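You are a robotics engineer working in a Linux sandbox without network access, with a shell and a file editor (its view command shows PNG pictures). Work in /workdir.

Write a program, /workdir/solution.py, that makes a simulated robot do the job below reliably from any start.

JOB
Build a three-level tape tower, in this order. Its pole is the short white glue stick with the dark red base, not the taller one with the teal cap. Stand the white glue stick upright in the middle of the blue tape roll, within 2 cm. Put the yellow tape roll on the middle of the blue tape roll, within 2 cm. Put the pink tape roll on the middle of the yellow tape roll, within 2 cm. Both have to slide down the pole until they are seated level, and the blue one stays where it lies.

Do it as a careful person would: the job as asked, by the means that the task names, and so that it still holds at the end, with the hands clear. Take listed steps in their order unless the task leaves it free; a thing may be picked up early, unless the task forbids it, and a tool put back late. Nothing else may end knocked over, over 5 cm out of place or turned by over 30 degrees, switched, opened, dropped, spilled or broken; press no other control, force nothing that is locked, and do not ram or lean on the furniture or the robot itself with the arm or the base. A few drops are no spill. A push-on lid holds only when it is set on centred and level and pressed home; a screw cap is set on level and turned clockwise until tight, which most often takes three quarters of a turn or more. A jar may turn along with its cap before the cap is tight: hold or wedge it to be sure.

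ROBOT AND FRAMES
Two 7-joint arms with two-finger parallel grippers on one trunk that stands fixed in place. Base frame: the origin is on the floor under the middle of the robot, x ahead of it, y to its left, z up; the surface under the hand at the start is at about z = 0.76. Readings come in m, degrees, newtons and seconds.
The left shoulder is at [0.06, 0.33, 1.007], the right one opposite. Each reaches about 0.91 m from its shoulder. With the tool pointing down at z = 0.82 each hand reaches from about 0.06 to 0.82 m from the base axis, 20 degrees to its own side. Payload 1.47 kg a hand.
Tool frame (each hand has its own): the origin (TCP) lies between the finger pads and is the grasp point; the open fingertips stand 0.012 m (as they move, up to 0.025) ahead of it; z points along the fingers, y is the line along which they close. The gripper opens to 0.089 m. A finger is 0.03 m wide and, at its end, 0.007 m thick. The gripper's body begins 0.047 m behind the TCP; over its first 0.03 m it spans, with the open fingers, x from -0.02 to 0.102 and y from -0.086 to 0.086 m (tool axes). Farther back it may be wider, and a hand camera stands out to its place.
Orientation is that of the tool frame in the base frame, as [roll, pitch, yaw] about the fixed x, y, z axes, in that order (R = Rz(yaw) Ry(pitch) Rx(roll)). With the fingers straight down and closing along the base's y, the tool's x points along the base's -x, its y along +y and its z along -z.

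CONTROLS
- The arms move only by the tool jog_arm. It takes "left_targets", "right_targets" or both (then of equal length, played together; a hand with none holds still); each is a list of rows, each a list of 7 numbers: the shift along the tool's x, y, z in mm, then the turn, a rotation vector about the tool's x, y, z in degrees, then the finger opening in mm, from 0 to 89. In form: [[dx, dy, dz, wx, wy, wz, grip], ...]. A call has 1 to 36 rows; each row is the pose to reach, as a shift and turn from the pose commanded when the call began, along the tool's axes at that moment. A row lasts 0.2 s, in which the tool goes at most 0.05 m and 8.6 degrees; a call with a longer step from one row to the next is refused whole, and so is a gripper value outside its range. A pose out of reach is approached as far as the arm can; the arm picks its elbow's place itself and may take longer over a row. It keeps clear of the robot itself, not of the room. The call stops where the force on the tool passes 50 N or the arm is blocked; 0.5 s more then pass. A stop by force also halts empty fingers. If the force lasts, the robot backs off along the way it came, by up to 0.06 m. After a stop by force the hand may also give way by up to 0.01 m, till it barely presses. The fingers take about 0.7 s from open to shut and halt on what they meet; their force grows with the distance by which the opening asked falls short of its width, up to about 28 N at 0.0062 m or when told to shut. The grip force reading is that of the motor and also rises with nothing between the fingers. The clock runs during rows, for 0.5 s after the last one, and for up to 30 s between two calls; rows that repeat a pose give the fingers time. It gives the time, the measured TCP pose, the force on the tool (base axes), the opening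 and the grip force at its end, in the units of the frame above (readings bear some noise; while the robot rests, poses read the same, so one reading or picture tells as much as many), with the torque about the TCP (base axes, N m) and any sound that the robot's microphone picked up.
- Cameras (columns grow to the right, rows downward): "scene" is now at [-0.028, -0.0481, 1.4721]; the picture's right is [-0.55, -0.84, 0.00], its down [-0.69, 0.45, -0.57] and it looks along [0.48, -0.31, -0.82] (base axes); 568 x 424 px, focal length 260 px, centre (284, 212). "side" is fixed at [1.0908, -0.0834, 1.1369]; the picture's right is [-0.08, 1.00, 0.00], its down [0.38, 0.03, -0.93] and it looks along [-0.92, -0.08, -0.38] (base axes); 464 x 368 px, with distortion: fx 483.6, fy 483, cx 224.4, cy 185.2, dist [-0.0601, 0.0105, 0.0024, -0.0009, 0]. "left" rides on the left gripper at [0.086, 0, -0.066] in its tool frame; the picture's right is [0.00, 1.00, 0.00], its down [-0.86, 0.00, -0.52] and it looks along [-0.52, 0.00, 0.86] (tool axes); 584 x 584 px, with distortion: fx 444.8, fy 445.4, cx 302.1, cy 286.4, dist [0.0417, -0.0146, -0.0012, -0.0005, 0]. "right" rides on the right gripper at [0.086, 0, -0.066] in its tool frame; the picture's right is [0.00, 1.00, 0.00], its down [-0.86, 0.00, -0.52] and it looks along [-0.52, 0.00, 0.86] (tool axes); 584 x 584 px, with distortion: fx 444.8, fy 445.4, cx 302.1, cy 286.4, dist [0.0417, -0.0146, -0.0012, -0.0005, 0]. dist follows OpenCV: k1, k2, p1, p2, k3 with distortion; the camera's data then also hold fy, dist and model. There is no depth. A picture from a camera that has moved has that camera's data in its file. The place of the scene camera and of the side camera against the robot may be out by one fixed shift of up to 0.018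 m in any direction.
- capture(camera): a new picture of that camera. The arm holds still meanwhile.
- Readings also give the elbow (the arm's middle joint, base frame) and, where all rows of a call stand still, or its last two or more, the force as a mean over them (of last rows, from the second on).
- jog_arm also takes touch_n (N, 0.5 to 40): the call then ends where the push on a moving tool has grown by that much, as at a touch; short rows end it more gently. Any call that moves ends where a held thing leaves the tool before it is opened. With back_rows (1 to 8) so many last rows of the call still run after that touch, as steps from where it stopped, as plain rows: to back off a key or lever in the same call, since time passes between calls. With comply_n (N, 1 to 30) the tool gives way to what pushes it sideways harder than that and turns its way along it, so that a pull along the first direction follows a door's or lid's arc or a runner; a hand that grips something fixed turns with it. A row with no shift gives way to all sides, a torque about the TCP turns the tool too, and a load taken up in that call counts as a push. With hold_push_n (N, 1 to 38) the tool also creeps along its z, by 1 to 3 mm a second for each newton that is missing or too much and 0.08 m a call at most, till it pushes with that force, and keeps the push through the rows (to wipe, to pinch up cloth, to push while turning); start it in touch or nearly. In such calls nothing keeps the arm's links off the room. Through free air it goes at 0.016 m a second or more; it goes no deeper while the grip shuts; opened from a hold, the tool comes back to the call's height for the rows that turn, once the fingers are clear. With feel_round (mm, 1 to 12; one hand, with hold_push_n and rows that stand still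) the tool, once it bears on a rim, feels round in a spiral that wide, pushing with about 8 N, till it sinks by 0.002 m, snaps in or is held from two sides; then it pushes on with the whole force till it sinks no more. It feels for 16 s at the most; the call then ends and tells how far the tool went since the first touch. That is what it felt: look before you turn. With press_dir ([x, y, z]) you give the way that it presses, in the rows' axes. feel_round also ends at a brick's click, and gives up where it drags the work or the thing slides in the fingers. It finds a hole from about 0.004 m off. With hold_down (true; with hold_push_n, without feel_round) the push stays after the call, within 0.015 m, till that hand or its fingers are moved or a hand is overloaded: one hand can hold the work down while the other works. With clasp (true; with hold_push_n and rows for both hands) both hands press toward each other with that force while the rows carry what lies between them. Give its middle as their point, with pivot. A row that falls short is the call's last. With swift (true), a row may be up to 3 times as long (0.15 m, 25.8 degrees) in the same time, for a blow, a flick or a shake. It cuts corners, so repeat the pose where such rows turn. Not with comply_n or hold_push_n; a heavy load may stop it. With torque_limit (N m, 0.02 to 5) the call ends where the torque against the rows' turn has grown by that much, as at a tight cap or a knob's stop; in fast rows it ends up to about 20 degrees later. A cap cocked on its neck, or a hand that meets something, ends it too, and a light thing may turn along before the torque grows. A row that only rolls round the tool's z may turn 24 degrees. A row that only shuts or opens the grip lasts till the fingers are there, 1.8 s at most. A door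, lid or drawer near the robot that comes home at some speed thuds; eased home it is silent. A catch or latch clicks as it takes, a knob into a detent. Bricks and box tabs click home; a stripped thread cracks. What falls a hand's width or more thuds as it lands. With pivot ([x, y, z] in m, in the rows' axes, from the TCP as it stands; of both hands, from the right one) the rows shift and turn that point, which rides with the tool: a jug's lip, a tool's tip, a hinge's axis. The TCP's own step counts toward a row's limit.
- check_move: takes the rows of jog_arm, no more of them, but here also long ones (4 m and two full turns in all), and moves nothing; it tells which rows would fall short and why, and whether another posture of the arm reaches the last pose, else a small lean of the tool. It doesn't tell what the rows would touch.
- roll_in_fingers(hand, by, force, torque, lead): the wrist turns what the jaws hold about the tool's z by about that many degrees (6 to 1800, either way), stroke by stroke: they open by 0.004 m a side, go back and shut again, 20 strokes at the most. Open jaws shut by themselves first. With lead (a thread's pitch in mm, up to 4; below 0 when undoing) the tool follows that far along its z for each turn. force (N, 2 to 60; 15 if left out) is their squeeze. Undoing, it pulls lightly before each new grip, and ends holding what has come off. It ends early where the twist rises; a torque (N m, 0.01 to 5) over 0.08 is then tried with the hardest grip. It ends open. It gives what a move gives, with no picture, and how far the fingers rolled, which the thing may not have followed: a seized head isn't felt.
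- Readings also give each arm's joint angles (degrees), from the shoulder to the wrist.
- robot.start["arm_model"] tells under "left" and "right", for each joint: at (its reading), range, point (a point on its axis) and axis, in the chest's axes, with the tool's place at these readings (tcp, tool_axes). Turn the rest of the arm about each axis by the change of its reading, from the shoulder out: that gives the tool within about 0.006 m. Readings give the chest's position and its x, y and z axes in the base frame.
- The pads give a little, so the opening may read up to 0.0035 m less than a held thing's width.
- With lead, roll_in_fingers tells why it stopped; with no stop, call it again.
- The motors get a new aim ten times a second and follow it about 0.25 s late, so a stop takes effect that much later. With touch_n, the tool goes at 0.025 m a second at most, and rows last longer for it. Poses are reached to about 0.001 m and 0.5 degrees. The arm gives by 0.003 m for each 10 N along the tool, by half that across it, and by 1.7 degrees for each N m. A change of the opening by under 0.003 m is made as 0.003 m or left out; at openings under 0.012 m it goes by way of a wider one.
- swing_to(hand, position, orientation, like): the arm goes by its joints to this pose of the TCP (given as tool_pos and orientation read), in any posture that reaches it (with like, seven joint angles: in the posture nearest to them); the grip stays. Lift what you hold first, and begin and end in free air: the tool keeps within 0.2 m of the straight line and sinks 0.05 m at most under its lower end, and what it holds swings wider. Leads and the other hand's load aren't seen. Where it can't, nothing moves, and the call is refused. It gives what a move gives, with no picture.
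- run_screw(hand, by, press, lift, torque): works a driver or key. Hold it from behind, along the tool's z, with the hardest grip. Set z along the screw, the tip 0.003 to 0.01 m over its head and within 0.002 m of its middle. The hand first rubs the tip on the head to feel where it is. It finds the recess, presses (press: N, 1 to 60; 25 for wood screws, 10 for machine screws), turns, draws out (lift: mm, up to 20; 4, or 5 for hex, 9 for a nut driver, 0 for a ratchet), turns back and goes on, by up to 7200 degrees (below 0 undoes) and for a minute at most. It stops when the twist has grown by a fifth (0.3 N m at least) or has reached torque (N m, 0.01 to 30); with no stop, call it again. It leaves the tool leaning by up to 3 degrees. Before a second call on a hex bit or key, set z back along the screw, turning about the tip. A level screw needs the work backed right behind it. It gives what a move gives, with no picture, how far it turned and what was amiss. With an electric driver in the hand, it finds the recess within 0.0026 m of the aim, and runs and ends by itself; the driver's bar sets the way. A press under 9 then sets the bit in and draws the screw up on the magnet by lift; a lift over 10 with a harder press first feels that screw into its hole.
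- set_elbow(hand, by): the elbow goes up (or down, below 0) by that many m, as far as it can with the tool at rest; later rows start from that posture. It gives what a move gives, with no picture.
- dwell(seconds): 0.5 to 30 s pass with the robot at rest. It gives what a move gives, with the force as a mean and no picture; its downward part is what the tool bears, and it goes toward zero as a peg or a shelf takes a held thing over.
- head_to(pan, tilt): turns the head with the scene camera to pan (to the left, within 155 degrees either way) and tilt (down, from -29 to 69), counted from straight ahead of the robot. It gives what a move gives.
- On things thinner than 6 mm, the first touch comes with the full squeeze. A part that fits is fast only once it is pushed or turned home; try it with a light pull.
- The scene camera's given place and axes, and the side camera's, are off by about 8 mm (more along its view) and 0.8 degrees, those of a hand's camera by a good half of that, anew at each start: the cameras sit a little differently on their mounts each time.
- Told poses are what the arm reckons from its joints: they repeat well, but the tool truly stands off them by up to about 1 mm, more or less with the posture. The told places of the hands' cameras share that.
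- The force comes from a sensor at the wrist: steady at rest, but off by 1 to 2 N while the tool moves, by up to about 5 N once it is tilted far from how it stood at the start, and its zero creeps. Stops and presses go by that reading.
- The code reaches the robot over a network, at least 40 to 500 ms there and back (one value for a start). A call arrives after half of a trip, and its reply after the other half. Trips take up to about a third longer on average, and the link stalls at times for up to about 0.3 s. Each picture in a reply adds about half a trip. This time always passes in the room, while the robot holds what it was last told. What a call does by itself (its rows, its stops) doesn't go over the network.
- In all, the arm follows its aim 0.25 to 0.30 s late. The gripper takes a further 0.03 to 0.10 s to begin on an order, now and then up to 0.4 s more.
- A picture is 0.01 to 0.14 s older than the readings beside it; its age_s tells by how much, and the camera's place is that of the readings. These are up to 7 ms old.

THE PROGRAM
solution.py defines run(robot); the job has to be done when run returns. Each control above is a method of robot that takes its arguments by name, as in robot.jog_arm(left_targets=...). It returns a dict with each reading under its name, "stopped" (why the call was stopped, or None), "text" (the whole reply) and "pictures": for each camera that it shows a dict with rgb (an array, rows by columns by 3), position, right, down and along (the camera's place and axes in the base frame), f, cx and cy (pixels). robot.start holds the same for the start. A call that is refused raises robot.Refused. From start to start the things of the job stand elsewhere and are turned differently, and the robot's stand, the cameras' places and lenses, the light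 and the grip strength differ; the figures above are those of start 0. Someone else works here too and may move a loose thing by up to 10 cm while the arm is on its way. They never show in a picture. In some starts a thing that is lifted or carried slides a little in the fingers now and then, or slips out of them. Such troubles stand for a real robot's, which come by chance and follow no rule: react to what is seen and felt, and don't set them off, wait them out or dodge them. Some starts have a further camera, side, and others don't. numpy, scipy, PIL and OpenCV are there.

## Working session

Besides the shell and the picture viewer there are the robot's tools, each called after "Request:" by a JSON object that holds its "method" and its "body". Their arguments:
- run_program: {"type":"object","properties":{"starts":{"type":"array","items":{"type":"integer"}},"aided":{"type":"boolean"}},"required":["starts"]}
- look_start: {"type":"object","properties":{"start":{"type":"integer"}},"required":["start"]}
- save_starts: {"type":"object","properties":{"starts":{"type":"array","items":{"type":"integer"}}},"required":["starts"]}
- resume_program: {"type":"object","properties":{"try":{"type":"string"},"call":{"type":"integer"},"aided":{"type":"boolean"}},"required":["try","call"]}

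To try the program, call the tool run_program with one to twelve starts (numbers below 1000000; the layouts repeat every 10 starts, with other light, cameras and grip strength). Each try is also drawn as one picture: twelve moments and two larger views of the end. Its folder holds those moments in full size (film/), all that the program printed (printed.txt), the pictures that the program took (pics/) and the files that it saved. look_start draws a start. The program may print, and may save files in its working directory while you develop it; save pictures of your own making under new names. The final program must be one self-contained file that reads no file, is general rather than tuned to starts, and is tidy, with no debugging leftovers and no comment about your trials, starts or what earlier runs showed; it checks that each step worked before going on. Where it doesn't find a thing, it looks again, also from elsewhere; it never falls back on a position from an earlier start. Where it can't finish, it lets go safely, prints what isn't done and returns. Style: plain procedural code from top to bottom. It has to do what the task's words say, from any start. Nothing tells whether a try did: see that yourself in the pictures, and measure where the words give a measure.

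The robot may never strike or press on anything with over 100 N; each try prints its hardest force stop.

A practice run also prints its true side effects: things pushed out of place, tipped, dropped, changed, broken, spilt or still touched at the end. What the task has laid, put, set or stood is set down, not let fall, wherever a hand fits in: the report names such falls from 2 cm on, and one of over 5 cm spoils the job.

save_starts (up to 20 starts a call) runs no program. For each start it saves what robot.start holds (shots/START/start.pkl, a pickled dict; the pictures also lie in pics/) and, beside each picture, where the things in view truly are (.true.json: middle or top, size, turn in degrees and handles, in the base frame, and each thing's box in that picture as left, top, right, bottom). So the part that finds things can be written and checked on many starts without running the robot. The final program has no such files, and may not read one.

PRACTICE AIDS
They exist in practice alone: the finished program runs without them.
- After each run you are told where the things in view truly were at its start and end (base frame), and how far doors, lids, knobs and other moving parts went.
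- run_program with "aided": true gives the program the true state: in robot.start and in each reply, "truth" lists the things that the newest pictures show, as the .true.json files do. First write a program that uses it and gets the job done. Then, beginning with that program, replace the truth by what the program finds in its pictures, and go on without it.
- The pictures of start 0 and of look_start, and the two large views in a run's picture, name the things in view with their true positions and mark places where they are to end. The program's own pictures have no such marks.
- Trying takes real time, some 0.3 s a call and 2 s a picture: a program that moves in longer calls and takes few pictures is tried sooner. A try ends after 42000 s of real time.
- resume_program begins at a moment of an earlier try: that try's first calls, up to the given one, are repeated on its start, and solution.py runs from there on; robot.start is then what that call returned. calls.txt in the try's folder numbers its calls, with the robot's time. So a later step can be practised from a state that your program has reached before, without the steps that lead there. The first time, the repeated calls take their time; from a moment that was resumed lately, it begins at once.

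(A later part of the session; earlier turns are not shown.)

```bash
cd /workdir/dev; cat part_move.py part_plan.py
```

```text
# ---------------------------------------------------------------- moving

def tool_pose(hand):
    readings = state["readings"]
    turn = Rotation.from_euler("xyz", readings[hand + "_orientation"], degrees=True)
    return np.array(readings[hand + "_tool_pos"]), turn.as_matrix()


def shoulder(hand):
    return np.array([0.06, 0.33 * SIDE[hand], 1.007])


def azimuth(hand, place):
    """The direction of a place as seen from a hand's shoulder."""
    return np.degrees(np.arctan2(place[1] - shoulder(hand)[1], place[0] - shoulder(hand)[0]))


def frame(heading, tilt):
    """The tool's axes, as columns."""
    outward, lean = bearing(heading), np.radians(tilt)
    return np.column_stack([outward * np.cos(lean) + UP * np.sin(lean), bearing(heading - 90),
                            outward * np.sin(lean) - UP * np.cos(lean)])


def stance_of(hand):
    """The hand's stance; the wrist joint tells which of the equal headings it has turned to."""
    tcp, turn = tool_pose(hand)
    heading = np.degrees(np.arctan2(turn[0, 1], -turn[1, 1]))
    wrist = SIDE[hand] * state["readings"][hand + "_joint angles"][6] + azimuth(hand, tcp)
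    return np.array([*tcp, heading + 360 * round((wrist - heading) / 360),
                     np.degrees(np.arctan2(turn[2, 0], -turn[2, 2]))])


def jog(hand, rows, **guard):
    rows = [[*map(float, row), 1000 * state["grip"][hand]] for row in rows]
    state["readings"].update(state["robot"].jog_arm(**{hand + "_targets": rows}, **guard))
    return state["readings"]["stopped"]


def grip(hand, opening):
    state["grip"][hand] = min(opening, WIDE_OPEN)
    jog(hand, np.zeros((2, 6)))


def move(hand, goal, step=0.03, **guard):
    """Goes straight to a stance; tells whether the motion was stopped on the way."""
    for _ in range(6):
        here, (tcp, turn) = stance_of(hand), tool_pose(hand)
        way = goal - here
        count = int(np.ceil(max(1, np.linalg.norm(way[:3]) / step, np.hypot(*way[3:]) / 7.5)))
        most = 20 if abs(way[3]) > 150 else 34
        stances = [here + way * k / count for k in range(1, min(count, most) + 1)]
        rows = [[*1000 * (stance[:3] - tcp) @ turn,
                 *Rotation.from_matrix(turn.T @ frame(*stance[3:])).as_rotvec(degrees=True)] for stance in stances]
        if jog(hand, rows + rows[-1:], **guard):
            return True
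        if count <= most:
            break
    return False


def confirm(hand, goal):
    """Makes sure that the hand is in a stance; one that it missed is shunned from then on."""
    miss = stance_of(hand) - goal
    if np.linalg.norm(miss[:3]) > 0.004 or np.hypot(*miss[3:]) > 3:
        state["shunned"].append((hand, goal))
        raise RuntimeError(f"the {hand} hand did not get to where it was sent")


def reach(hand, goal, **options):
    move(hand, goal, **options)
    confirm(hand, goal)


def raised(stance):
    """The stance, lifted if need be to where an empty hand clears the things on the table."""
    return stance + max(0.0, state["table"] + TRAVEL_HEIGHT - stance[2]) * RISE


def fly(hand, goal):
    """Goes up, then across to a stance at travel height or more."""
    for stance in (raised(stance_of(hand)), raised(goal)):
        miss = stance - stance_of(hand)
        if np.linalg.norm(miss[:3]) > 0.003 or np.hypot(*miss[3:]) > 2:
            require(not move(hand, stance), f"the {hand} hand was stopped on its way")


def park(hand):
    place = on_table([0.40, 0.46 * SIDE[hand]], 0.24)
    fly(hand, np.array([*place, azimuth(hand, place), 0.0]))


def unwind(hand):
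    """Swings an empty arm back to its usual posture, high above the table."""
    here = stance_of(hand)
    heading = azimuth(hand, here)
    place = on_table(shoulder(hand) + np.clip(gap(here, shoulder(hand)), 0.4, 0.56) * bearing(heading), 0.26)
    fly(hand, np.array([*place, heading, 0.0]))
    state["readings"].update(state["robot"].swing_to(
        hand=hand, position=place.tolist(), orientation=[180.0, 0.0, float(heading)],
        like=[float(-SIDE[hand] * heading), 0.0, 0.0, 110.0, 0.0, 70.0, 0.0]))


def travel(hand, goal):
    """Brings an empty hand over the table, after the other one has made room."""
    park("left" if hand == "right" else "right")
    state["grip"][hand] = WIDE_OPEN
    state["hand"] = hand
    fly(hand, goal)
    if abs(state["readings"][hand + "_joint angles"][0] + SIDE[hand] * azimuth(hand, goal)) > 70:
        succeeds(unwind, hand)
        fly(hand, goal)


# ---------------------------------------------------------------- looking

def look(hand):
    view = make_view(state["robot"].capture(camera=hand)["pictures"][hand], hand)
    if hand in state["mount"]:
        carve(view)
    return view


def look_at(hand, place, height=TRAVEL_HEIGHT):
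    """Takes a picture from above a place, or from as near to it as the hand gets."""
    heading = azimuth(hand, place)
    distance = np.clip(gap(place, shoulder(hand)) - 0.015, 0.36, 0.72)
    tilt = np.interp(distance, [0.40, 0.55], [12, 25])
    travel(hand, np.array([*on_table(shoulder(hand) + distance * bearing(heading), height), heading, tilt]))
    return look(hand)


def hand_for(place):
    """The hand that looks at a place: the one at work, unless the other is much nearer."""
    return min(state["mount"], key=lambda hand: gap(place, shoulder(hand)) - 0.15 * (hand == state["hand"]))


def viewpoints(place):
    """Places and heights to look at, beginning with the likeliest place and spreading out."""
    others = sorted(grid([0.48, 0.70], np.arange(-0.5, 0.51, 0.2)), key=lambda other: gap(other, place))
    return [(place, TRAVEL_HEIGHT), (place, SURVEY_HEIGHT)] + [(other, TRAVEL_HEIGHT + 0.03) for other in others]


def note_things(view, wanted=None):
    """Records the poses of the loose things in a picture; gives their names."""
    seen = []
    for name in ("stick", *ROLLS):
        pose = None if name in state["built"] else find_thing(view, name, name == wanted)
        if pose is not None:
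            state["where"][name] = pose
            seen.append(name)
    return seen


def locate(name):
    """Looks for a loose thing, first where it was last seen and then all over the table."""
    for place, height in viewpoints(last_place(name)):
        if name in note_things(look_at(hand_for(place), place, height), name):
            return
    raise RuntimeError(f"{TITLES[name]} is nowhere to be seen")


def read_tower(view, most):
    """Records the tower in a picture, with at most so many rolls; tells whether it is there."""
    for level in reversed(range(most)):
        roll, mark = fit_flat_roll(view, ROLLS[level], level)
        if mark < GOOD_FIT:
            continue
        pole = find_pole(view, roll[0])
        if level == 0 or pole is not None or gap(roll[0], last_place("blue")) < 0.014:
            for below in range(level + 1):
                state["where"][ROLLS[below]] = (on_table(roll[0], below * ROLL_HEIGHT), UP)
            state["built"] = list(ROLLS[:level + 1])
            if pole is not None:
                state["where"]["stick"] = pole
                state["built"].append("stick")
            return True
    return False


def missing_pieces():
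    return [name for name in PIECES if name not in state["built"]]


def inspect_tower():
    """Looks for the tower and records, from close above it, which pieces are in their places."""
    for place, height in viewpoints(last_place("blue")):
        if read_tower(look_at(hand_for(place), place, height), 3):
            found = last_place("blue")
            close = gap(found, place) < 0.03 and height == TRAVEL_HEIGHT
            if close or read_tower(look_at(hand_for(found), found), 3):
                return
    raise RuntimeError("the blue roll is nowhere to be seen")


# ---------------------------------------------------------------- the cameras' mounts

def sightings(view):
    """For each roll in plain sight: where the middle of its top lies in the camera's frame."""
    found = []
    for name in set(note_things(view)) - {"stick"}:
        foot = state["where"][name][0]
        along = foot + np.outer(np.linspace(-0.012, 0.012, 9), unit(foot + ROLL_HEIGHT * UP - view["eye"]))
        (foot, _), mark = fit_upright(lambda *poses: roll_score(view, name, *poses), along, 0.001, 0.001)
        if mark > 0.6:
            found.append((view["told"], name, view["axes"] @ (foot + ROLL_HEIGHT * UP - view["eye"])))
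    return found


def solve_mount(sights):
    """The mount's error and the table's height that make the sightings agree; and the worst misfit."""
    names = sorted({name for _, name, _ in sights})

    def misfits(values):
        out = [values[:3] / 0.005, values[3:6] / 0.01, [(values[6] - state["table"]) / 0.0015]]
        for told, name, local in sights:
            eye, axes = corrected(told, values[:6])
            place = values[7:].reshape(-1, 2)[names.index(name)]
            miss = axes @ (np.array([*place, values[6] + ROLL_HEIGHT]) - eye) - local
            depth = miss @ unit(local)
            out += [(miss - depth * unit(local)) / 0.0003, [depth / (0.015 * np.linalg.norm(local))]]
        return np.concatenate(out)

    first = np.concatenate([np.zeros(6), [state["table"]], *[last_place(name)[:2] for name in names]])
    result = least_squares(misfits, first, x_scale=0.001, loss="soft_l1")
    return result.x[:6], result.x[6], np.abs(result.fun[7:]).max()


def calibrate(hand):
    """Finds how a hand's camera truly sits, from pictures of the rolls taken from all sides."""
    for x, y in ((0.6, 0.17), (0.6, 0.0), (0.6, 0.34), (0.48, 0.1)):
        views = [look_at(hand, np.array([x, y * SIDE[hand]]), SURVEY_HEIGHT)]
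        sights = sightings(views[0])
        if not sights:
            continue
        anchor = min((name for _, name, _ in sights), key=lambda name: abs(gap(last_place(name), shoulder(hand)) - 0.5))
        for twist, tilt, height, back in ((-100, 0, 0.14, 0), (-40, 0, 0.21, 0.04), (0, 20, 0.14, 0.01), (80, 0, 0.14, 0)):
            heading = azimuth(hand, last_place(anchor))
            distance = min(gap(last_place(anchor), shoulder(hand)) - back, 0.64)
            travel(hand, np.array([*on_table(shoulder(hand) + distance * bearing(heading), height), heading + twist, tilt]))
            views.append(look(hand))
            sights += sightings(views[-1])
        mount, table, worst = solve_mount(sights)
        if worst < 4 and sum(name == anchor for _, name, _ in sights) == len(views):
            state["mount"][hand], state["table"] = mount, table
            for view in views:
                view["eye"], view["axes"] = corrected(view["told"], mount)
                carve(view)
            return


# ---------------------------------------------------------------- room on the table

def carve(view):
    """Lowers the relief wherever the camera sees bare table through the air above it."""
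    for height in np.arange(0.0, 0.1, 0.01):
        free = sample(view, "bare", CELLS + (state["table"] + height) * UP) > 0.5
        state["relief"][free] = np.minimum(state["relief"][free], height)


def relief_without(name):
    """How high things may reach above each cell of the table, leaving one thing out."""
    seen, known = state["relief"].copy(), np.zeros(CELLS.shape[:2])
    for other, (foot, axis) in state["where"].items():
        distance = np.min([gap(CELLS, foot + along * axis) for along in np.linspace(0, height_of(other), 5)], axis=0)
        seen[distance < radius_of(other) + 0.012] = 0.0
        if other != name:
            top = foot[2] + height_of(other) * max(axis[2], 0) + radius_of(other) * np.hypot(*axis[:2])
            known = np.maximum(known, (top - state["table"]) * (distance < radius_of(other) + CELL))
    return np.maximum(seen, known)


def crowding(relief, points):
    """The share of these points that may touch something."""
    cells = np.clip(np.round((points - CELLS[0, 0])[:, :2] / CELL).astype(int), 0, np.array(relief.shape) - 1)
    heights = relief[cells[:, 0], cells[:, 1]]
    return np.mean((heights > 0) & (points[:, 2] < state["table"] + heights + 0.005))


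def hand_points(stance, opening):
    """Points all over the fingers, their links, the camera's underside and the back of the hand."""
    x, side, depth, z = grid(np.linspace(-0.018, 0.018, 4), [-1, 1], [0, 0.5, 1], np.linspace(-0.047, 0.024, 6)).T
    y = side * (opening / 2 + depth * np.interp(z, [-0.047, 0.024], [0.05, 0.012]))
    body = grid(np.linspace(-0.02, 0.105, 10), np.linspace(-0.035, 0.035, 5), [-0.047])
    back = grid([-0.04], np.linspace(-0.04, 0.04, 5), np.linspace(-0.16, -0.07, 5))
    return stance[:3] + np.vstack([np.column_stack([x, y, z]), body, back]) @ frame(*stance[3:]).T


def disc_points(middle, radius):
    points = grid(np.linspace(-1, 1, 9), np.linspace(-1, 1, 9), [0.0])
    return middle + radius * points[np.linalg.norm(points, axis=1) < 1.01]


def free_spots(relief, near, room):
    """Bare places with so much room around them, the nearest first."""
    spots = [on_table(spot) for spot in [near, *grid(np.arange(0.42, 0.79, 0.03), np.arange(-0.39, 0.4, 0.03))]]
    return sorted((spot for spot in spots if crowding(relief, disc_points(spot, room)) == 0),
                  key=lambda spot: gap(spot, near))


# ---------------------------------------------------------------- choosing stances

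def stretch(hand, stance):
    """How far the arm has to stretch, from the shoulder to the wrist."""
    fingers = frame(*stance[3:])[:, 2]
    wrist = stance[:3] - 0.247 * fingers - shoulder(hand)
    return np.hypot(np.linalg.norm(wrist - (wrist @ fingers) * fingers) - 0.076, wrist @ fingers)


def awkwardness(hand, stance):
    """How much speaks against working in a stance: reach, twist and tilt; infinite if it is impossible."""
    spans = [stretch(hand, stance), stretch(hand, raised(stance))]
    twist = abs(stance[3] - azimuth(hand, stance))
    grounded = hand_points(stance, 0.0)[:, 2].min() < state["table"] - 0.005
    if min(spans) < 0.25 or max(spans) > 0.625 or twist > 150 or not -35 < stance[4] < 68 or grounded:
        return np.inf
    return (twist / 300 + abs(stance[4] - 5) / 100 + 10 * max(0.0, max(spans) - 0.58)
            + 2 * max(0.0, -SIDE[hand] * stance[1]))


def hindrance(hand, name, stance, relief):
    """How much is in the open hand's way in a stance, as far as pictures and earlier misses tell."""
    misses = sum(max(0.0, 1 - gap(missed, stance) / 0.05) for other, missed in state["shunned"]
                 if other == hand and abs(missed[3] - stance[3]) < 30)
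    return misses + 10 * crowding(relief, hand_points(stance, opening_for(name)))


def opening_for(name):
    """The opening with which the fingers come down around a thing; a tipped one often lies against something."""
    return 2 * radius_of(name) + (0.012 if is_tipped(name) else 0.024)


def grasp_stance(name, heading, tilt, along):
    """The stance in which the pads hold a thing so far along its axis, as deep as the table allows."""
    foot, axis = state["where"][name]
    fingers = frame(heading, tilt)[:, 2]
    tips = foot + along * axis + 0.012 * fingers
    tips[2] = max(tips[2], state["table"] + 0.002 + 0.015 * abs(np.sin(np.radians(tilt))))
    return np.array([*tips - (0.0254 if name == "stick" else 0.0238) * fingers, heading, tilt])


def in_hand(pose, stance):
    """A thing's pose in the frame of a tool whose fingers have centred it."""
    turn = frame(*stance[3:])
    return (pose[0] - stance[:3]) @ turn * [1, 0, 1], unit(pose[1] @ turn * [1, 0, 1])


def held_foot(hand):
    tcp, turn = tool_pose(hand)
    return tcp + turn @ state["held"][0]


def holding_stance(held, foot, heading):
    """The stance in which a held thing is upright with its underside at a place."""
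    tilt = np.degrees(np.arctan2(held[1][0], -held[1][2]))
    return np.array([*foot - frame(heading, tilt) @ held[0], heading, tilt])


def best_heading(hand, name, held, foot, relief):
    """The cost and the heading of the best way to set a held thing down at a place."""
    options = []
    for heading in azimuth(hand, foot) + np.arange(-140, 141, 20):
        stance = holding_stance(held, foot, heading)
        cost = awkwardness(hand, stance)
        if np.isfinite(cost):
            cost += hindrance(hand, name, stance, relief)
            before = on_table(foot - STANDOFF * bearing(heading), 0.04)
            detour = gap(before, last_place(name)) - gap(foot, last_place(name))
            cost += crowding(relief, disc_points(before, 0.02)) + 6 * (detour + STANDOFF)
        options.append((cost, heading))
    return min(options)


def seat_of(name):
    """Where a piece's underside belongs on the tower."""
    if name == "stick":
        return on_table(last_place("blue"))
    return on_table(last_place("stick"), ROLLS.index(name) * ROLL_HEIGHT)


def grasps_for(name, relief):
    """The least hindered ways to take a thing, as cost, hand and stance, the best first."""
    foot, axis = state["where"][name]
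    lean = np.degrees(np.arctan2(axis[1], axis[0]))
    alongs = [ROLL_HEIGHT / 2] if name != "stick" else [0.046, 0.006, 0.06] if is_tipped(name) else [0.046]
    grasps = []
    for hand in state["mount"]:
        outward = azimuth(hand, foot)
        if is_tipped(name):
            choices = grid(outward + (lean - outward + np.array([0, 180])) % 360 - 180, np.arange(-30, 61, 10), alongs)
        else:
            choices = grid(outward + np.arange(-140, 141, 20), [0, 10, 20, 30], alongs)
        for heading, tilt, along in choices:
            grasp = grasp_stance(name, heading, tilt, along)
            cost = awkwardness(hand, grasp) + 0.1 * (hand != state["hand"]) + 0.2 * (along != alongs[0])
            if np.isfinite(cost):
                grasps.append((hindrance(hand, name, grasp, relief), cost, hand, grasp))
    bearable = min([option[0] for option in grasps], default=0.0) + 0.25 * (1 + state["stops"])
    return sorted(((cost + hindered, hand, grasp) for hindered, cost, hand, grasp in grasps if hindered < bearable),
                  key=lambda option: option[0])


def plan(name):
    """The hand, its grasp, the piece's pose in it, and the spot of a stop if it can't go to the tower yet.

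    A piece that no one hand can bring to the tower is passed on by way of the table. A tipped one
    is first stood up, and brought nearer as it lies if even that is out of reach.
    """
    relief = relief_without(name)
    pose, grasps = state["where"][name], grasps_for(name, relief)
    if is_tipped(name):
        as_it_lies, nearer = (on_table(middle_of(name)), UP), on_table([0.5, pose[0][1]])
        aims = [(pose, spot) for spot in free_spots(relief, middle_of(name), 0.06)[:20]]
        aims += [(as_it_lies, spot) for spot in free_spots(relief, nearer, 0.07)]
    else:
        aims = [(pose, None)] + [(pose, spot) for spot in free_spots(relief, last_place("blue"), 0.06)]
    for base, spot in aims:
        least, best = np.inf, None
        for cost, hand, grasp in grasps:
            held = in_hand(base, grasp)
            if cost < least:
                cost += best_heading(hand, name, held, seat_of(name) if spot is None else spot, relief)[0]
            if cost < least:
                least, best = cost, (hand, grasp, held, spot)
        if best:
            return best
    raise RuntimeError(f"{TITLES[name]} is out of reach")


def route(hand, name, relief, end, heading):
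    """Stances at table level along which to carry a thing, bowed so as to pass beside others."""
    start, here = held_foot(hand), stance_of(hand)
    turn = holding_stance(state["held"], end, heading)[3:] - here[3:]
    legs = int(np.ceil(max(1, gap(start, end) / 0.04, np.hypot(*turn) / 45)))
    shares = np.linspace(0, 1, 2 * legs + 1)
    routes = []
    for bow in (0.0, 0.1, -0.1, 0.2, -0.2, 0.35, -0.35, 0.5, -0.5):
        feet = [on_table(start + share * (end - start) + bow * np.sin(np.pi * share) * np.cross(end - start, UP))
                for share in shares]
        stances = np.array([holding_stance(state["held"], foot, here[3] + share * turn[0])
                            for foot, share in zip(feet, shares)])
        stances[:, 4] = here[4] + shares * turn[1]
        beneath = np.array([disc_points(foot, radius_of(name) + 0.01) for foot in feet])
        trouble = crowding(relief, np.vstack(beneath)) + (max(stretch(hand, stance) for stance in stances) > 0.63)
        routes.append((trouble, stances, beneath))
    return min(routes, key=lambda option: option[0])[1:]
```

```bash
cd /workdir/dev; cat part_job.py; cat part_dev.py part_fault.py
```

```text
# ---------------------------------------------------------------- handling

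def opening_of(hand):
    return state["readings"][hand + "_opening"]


def is_holding(hand):
    return opening_of(hand) > state["grip"][hand] + 0.002


def feel_hold(hand, name):
    require(abs(opening_of(hand) - state["held_width"]) < 0.0015, f"{TITLES[name]} has slipped in the fingers")


def see_hold(hand, name):
    """Measures how the held thing sits in the fingers now; gives the picture."""
    feel_hold(hand, name)
    view = look(hand)
    held = find_held(view, name, tool_pose(hand), state["held"])
    require(held is not None, f"{TITLES[name]} does not sit properly in the fingers")
    state["held"] = held
    return view


def take(hand, name, grasp, held):
    """Takes a last look at a thing from close by, grasps it and lifts it."""
    middle, axis = middle_of(name), state["where"][name][1]
    above = max(0.035, height_of(name) * axis[2] - 0.014) * RISE
    travel(hand, grasp)
    state["grip"][hand] = opening_for(name)
    reach(hand, grasp + above, step=0.015)
    view = look(hand)
    if not (read_tower(view, 3) if name in state["built"] else name in note_things(view, name)):
        state["shunned"].append((hand, grasp))
        raise RuntimeError(f"{TITLES[name]} is not to be seen under the hand")
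    require(gap(middle_of(name), middle) < 0.015 and state["where"][name][1] @ axis > 0.96,
            f"{TITLES[name]} is no longer where it was")
    grasp = grasp + [*(middle_of(name) - middle)[:2], 0.0, 0.0, 0.0]
    reach(hand, grasp + above)
    reach(hand, grasp, step=0.005, touch_n=4)
    state["load"], state["held"] = name, held
    grip(hand, 2 * radius_of(name) - 0.009)
    state["held_width"] = opening_of(hand)
    require(-0.004 < opening_of(hand) - 2 * radius_of(name) < 0.003, f"the fingers did not close on {TITLES[name]}")
    move_load(hand, name, grasp + CARRY_HEIGHT * RISE)


def move_load(hand, name, stance):
    move(hand, stance, step=0.015)
    state["where"][name] = (on_table(held_foot(hand)), UP)
    feel_hold(hand, name)
    confirm(hand, stance)


def carry(hand, name, foot, heading):
    """Brings the held thing upright to a place in short legs, no higher than the way demands."""
    relief = relief_without(name)
    stances, beneath = route(hand, name, relief, foot, heading)
    for first in range(0, len(stances) - 1, 2):
        leg = slice(first, first + 3)
        points = np.vstack([hand_points(stance, opening_of(hand)) for stance in stances[leg]] + list(beneath[leg]))
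        height = CARRY_HEIGHT
        while height < 0.105 and crowding(relief, points + height * UP) > 0:
            height += 0.01
        climb = stances[first][2] + height - stance_of(hand)[2]
        if climb > 0.005:
            move_load(hand, name, stance_of(hand) + climb * RISE)
        move_load(hand, name, stances[first + 2] + height * RISE)
    if foot[2] > held_foot(hand)[2] + 0.003:
        move_load(hand, name, holding_stance(state["held"], foot, heading))


def lower(hand, name, foot):
    """Lowers the held thing till it touches; gives how far above the expected place that was."""
    seated = holding_stance(state["held"], foot, stance_of(hand)[3])
    touched = (move(hand, seated + 0.006 * RISE, step=0.004, touch_n=2)
               or move(hand, seated - 0.008 * RISE, step=0.001, touch_n=2))
    feel_hold(hand, name)
    require(touched, f"{TITLES[name]} found nothing to rest on")
    return stance_of(hand)[2] - seated[2]


def release(hand):
    state["fallen"] = None if is_holding(hand) else state["load"]
    grip(hand, opening_of(hand) + 0.02)
    state["load"] = None
    move(hand, raised(stance_of(hand)), step=0.015)


def stack(hand, name):
    """Lines the held piece up with the tower by sight, and sets it on its seat."""
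    see_hold(hand, name)
    for _ in range(5):
        rolls = len(set(state["built"]) - {"stick"})
        clear = (rolls * ROLL_HEIGHT if name == "stick" else STICK_HEIGHT) + 0.015
        expected = seat_of(name)
        cost, heading = best_heading(hand, name, state["held"], expected, relief_without(name))
        require(np.isfinite(cost), f"the tower is out of reach with this hold on {TITLES[name]}")
        for back, higher in ((STANDOFF, 0.0), (0.11, 0.0), (0.08, 0.08)):
            carry(hand, name, on_table(expected - back * bearing(heading), clear + higher), heading)
            found = read_tower(see_hold(hand, name), rolls)
            if found:
                break
        require(found, "the tower is no longer where it was")
        require(name == "stick" or "stick" in state["built"], "the pole does not stand")
        require(name != "pink" or "yellow" in state["built"], "the yellow roll is not on the tower")
        if back > STANDOFF or gap(seat_of(name), expected) > 0.015:
            continue
        move_load(hand, name, holding_stance(state["held"], on_table(seat_of(name), clear), heading))
        see_hold(hand, name)
        over = holding_stance(state["held"], on_table(seat_of(name), clear), heading)
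        move_load(hand, name, over)
        if lower(hand, name, seat_of(name)) < 0.006:
            release(hand)
            return
        move_load(hand, name, over)
    raise RuntimeError(f"{TITLES[name]} does not go down to its seat")


def set_aside(hand, name, spots):
    """Sets the held thing down on the nearest of these spots that the hand can serve well."""
    relief, foot = relief_without(name), held_foot(hand)
    options = [(*best_heading(hand, name, state["held"], spot, relief), spot) for spot in spots[:30]]
    options = [option for option in options if np.isfinite(option[0])]
    require(options, f"there is no room to put {TITLES[name]} down")
    _, heading, spot = min(options, key=lambda option: option[0] + 10 * gap(option[2], foot))
    lean = holding_stance(state["held"], spot, heading)[4] - stance_of(hand)[4]
    if gap(spot, foot) > 0.005 or abs(lean) > 5:
        carry(hand, name, spot, heading)
    lower(hand, name, spot)
    release(hand)


def put_down_nearby(hand, name):
    state["held_width"] = opening_of(hand)
    see_hold(hand, name)
    set_aside(hand, name, free_spots(relief_without(name), held_foot(hand), radius_of(name) + 0.012))


def empty_hand():
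    """Sets down whatever the working hand still holds, opens it and lifts it clear."""
    hand, name = state["hand"], state["load"]
    if name and is_holding(hand) and not succeeds(put_down_nearby, hand, name) and is_holding(hand):
        here = stance_of(hand)
        move(hand, here + (state["table"] + 0.034 - here[2]) * RISE, step=0.002, touch_n=2)
    if state["load"]:
        release(hand)


def transfer(name):
    """Fetches a piece and brings it to the tower, or one stop nearer to it."""
    locate(name)
    hand, grasp, held, spot = plan(name)
    take(hand, name, grasp, held)
    if spot is None:
        stack(hand, name)
    else:
        set_aside(hand, name, [spot])
        state["stops"] += 1


def reseat(name):
    """Takes a piece that has fallen into its place, and seats it properly by touch."""
    state["fallen"] = None
    hand, grasp, held, _ = plan(name)
    take(hand, name, grasp, held)
    see_hold(hand, name)
    lower(hand, name, seat_of(name))
    release(hand)


# ---------------------------------------------------------------- the job

def next_step():
    """Checks the tower and moves the first piece that it lacks, if there is one."""
    for hand in SIDE:
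        if hand not in state["mount"]:
            calibrate(hand)
    require(state["mount"], "no tape roll is in plain sight")
    inspect_tower()
    if state["fallen"] in state["built"]:
        reseat(state["fallen"])
    elif missing_pieces():
        transfer(missing_pieces()[0])
    else:
        state["done"] = True


def is_stuck():
    latest = state["complaints"][-MOST_REPEATS:]
    return len(latest) == MOST_REPEATS and len(set(latest)) == 1


def run(robot):
    state.update(robot=robot, readings=dict(robot.start), table=NOMINAL_TABLE, mount={}, where={}, built=[],
                 relief=np.full(CELLS.shape[:2], 0.1), shunned=[], complaints=[], stops=0, done=False,
                 hand="left", load=None, fallen=None, grip={hand: WIDE_OPEN for hand in SIDE})
    for _ in range(MOST_STEPS):
        if not succeeds(next_step):
            succeeds(empty_hand)
        if state["done"] or is_stuck():
            break
    if state["mount"] and not state["done"]:
        succeeds(inspect_tower)
    for hand in SIDE:
        succeeds(park, hand)
    missing = [TITLES[name] for name in missing_pieces()]
    print("Not in place: " + ", ".join(missing) if missing else "The tower stands.")


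# ================= development wrapper
import pickle, time, builtins, traceback
DEV = dict(log=[], truth={}, calls=0)
def dlog(*a):
    with open("detail.txt", "a") as f:
        f.write(" ".join(str(b) for b in a) + "\n")
def print(*a):
    dlog("PRINT", *a); builtins.print(state["readings"].get("time_s"), *a)
def _short(t):
    return {"empty glue stick": "stick"}.get(t["name"], t["name"].replace(" washi tape", ""))
def _truth(r):
    for t in r.get("truth", []) or []:
        DEV["truth"][_short(t)] = t
class _Spy:
    def __init__(s, robot):
        s.r, s.start, s.Refused = robot, robot.start, robot.Refused
    def jog_arm(s, **k):
        r = s.r.jog_arm(**k); DEV["calls"] += 1; _truth(r)
        hand = [q for q in k if q.endswith("_targets")][0][:-8]
        t = r["text"]; snd = [l for l in t.split("\n") if any(w in l.lower() for w in ("sound", "thud", "heard", "microph"))]
        dlog(f"  #{DEV['calls']} {r['time_s']} {hand[0]} n{len(k[hand+'_targets'])} {np.round(r[hand+'_tool_pos'],4)} {np.round(r[hand+'_orientation']).astype(int)} j {np.round(r[hand+'_joint angles']).astype(int)} o {r[hand+'_opening']} F {r[hand+'_ft_force']} {(r['stopped'] or '')[:150]} {snd if snd else ''}")
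        return r
    def swing_to(s, **k):
        hand = k["hand"]; before = state["readings"][hand + "_joint angles"]
        r = s.r.swing_to(**k); DEV["calls"] += 1
        dlog(f"  SWING #{DEV['calls']} {r['time_s']} {hand} {np.round(before).astype(int)} -> {np.round(r[hand+'_joint angles']).astype(int)} {r[hand+'_tool_pos']} {r[hand+'_orientation']} {r['stopped']} {r['text'][:200]!r}")
        return r
    def capture(s, camera):
        r = s.r.capture(camera=camera); DEV["calls"] += 1; _truth(r)
        tag = ">".join(f.name for f in traceback.extract_stack()[-6:-2] if f.name not in ("run", "_run", "<module>", "wrapped"))
        DEV["log"].append(dict(tag=tag, hand=camera, pic=r["pictures"][camera], pose=tool_pose(camera), truth=r.get("truth"), opening=opening_of(camera),
                               mount=state["mount"].get(camera), table=state["table"], load=state["load"], held=state.get("held"), call=DEV["calls"], built=list(state["built"])))
        dlog(f" #{DEV['calls']} pic {len(DEV['log'])-1} {tag}", [(_short(t), t["centre"], t.get("tilt")) for t in r.get("truth", []) or [] if _short(t) in ("stick", *ROLLS)])
        return r
    def __getattr__(s, n):
        return getattr(s.r, n)
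def _fmt(x):
    if isinstance(x, np.ndarray): return np.round(x, 4).tolist() if x.size < 10 else "arr"
    if isinstance(x, dict): return "view"
    if isinstance(x, (tuple, list)): return [_fmt(y) for y in x[:6]]
    return round(x, 4) if isinstance(x, float) else x
def _trace(name):
    f = globals()[name]
    def wrapped(*a, **k):
        t = time.time(); r = f(*a, **k)
        dlog(f"* {name}", [_fmt(b) for b in a if isinstance(b, (str, int))], "->", _fmt(r), f"{time.time()-t:.1f}s")
        if name in ("note_things", "read_tower"): dlog("    where", {n: _fmt(p[0]) + ([_fmt(p[1])] if p[1][2] < .999 else []) for n, p in state["where"].items()}, state["built"])
        return r
    globals()[name] = wrapped
for _n in ("note_things", "read_tower", "find_held", "plan", "solve_mount", "lower", "fit_tipped"):
    _trace(_n)
_run = run
def run(robot):
    try:
        _run(_Spy(robot))
    finally:
        pickle.dump(DEV["log"], open("log.pkl", "wb"))
        pickle.dump({k: v for k, v in state.items() if k in ("relief", "where", "mount", "table", "built")}, open("state.pkl", "wb"))


# ================= development: made-up mishaps to practise the recovery on
FAULT = dict(done=False)
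def _rng():
    return np.random.default_rng(int(state["robot"].start["pictures"]["scene"]["rgb"].sum()))
_stack = stack
def stack(hand, name):
    if FAULT["done"] or name != ("stick" if MODE in ("lay", "lean") else PIECES[_rng().integers(3)] if MODE == "onto" else "yellow"):
        return _stack(hand, name)
    FAULT["done"] = True
    r = _rng(); here = stance_of(hand)
    if MODE == "lay":
        move(hand, here + [-0.03, 0, 0.0, r.uniform(-90, 90), 0])
        here = stance_of(hand); move(hand, here + [0, 0, -0.012, 0, 38 if here[4] < 15 else -38])
        grip(hand, 0.07); state["robot"].dwell(seconds=2)
        raise RuntimeError("made-up drop")
    global lower
    real = lower
    def fake(hand, name, foot):
        if MODE == "lean":
            h = stance_of(hand); s = holding_stance(state["held"], foot + 0.006 * UP, h[3]); move(hand, s, step=0.005)
            t = h[4] + (24 if h[4] < 15 else -24)
            move(hand, np.array([*(foot + 0.006 * UP - frame(h[3], t) @ state["held"][0]), h[3], t]), step=0.005)
        elif MODE == "onto":
            pass
        else:
            h = stance_of(hand); move(hand, h + [*(r.uniform(0.008, 0.035) * bearing(r.uniform(0, 360))), 0, 0])
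        grip(hand, 0.07); state["robot"].dwell(seconds=2)
        raise RuntimeError("made-up drop")
    lower = fake
    try:
        _stack(hand, name)
    finally:
        lower = real
```

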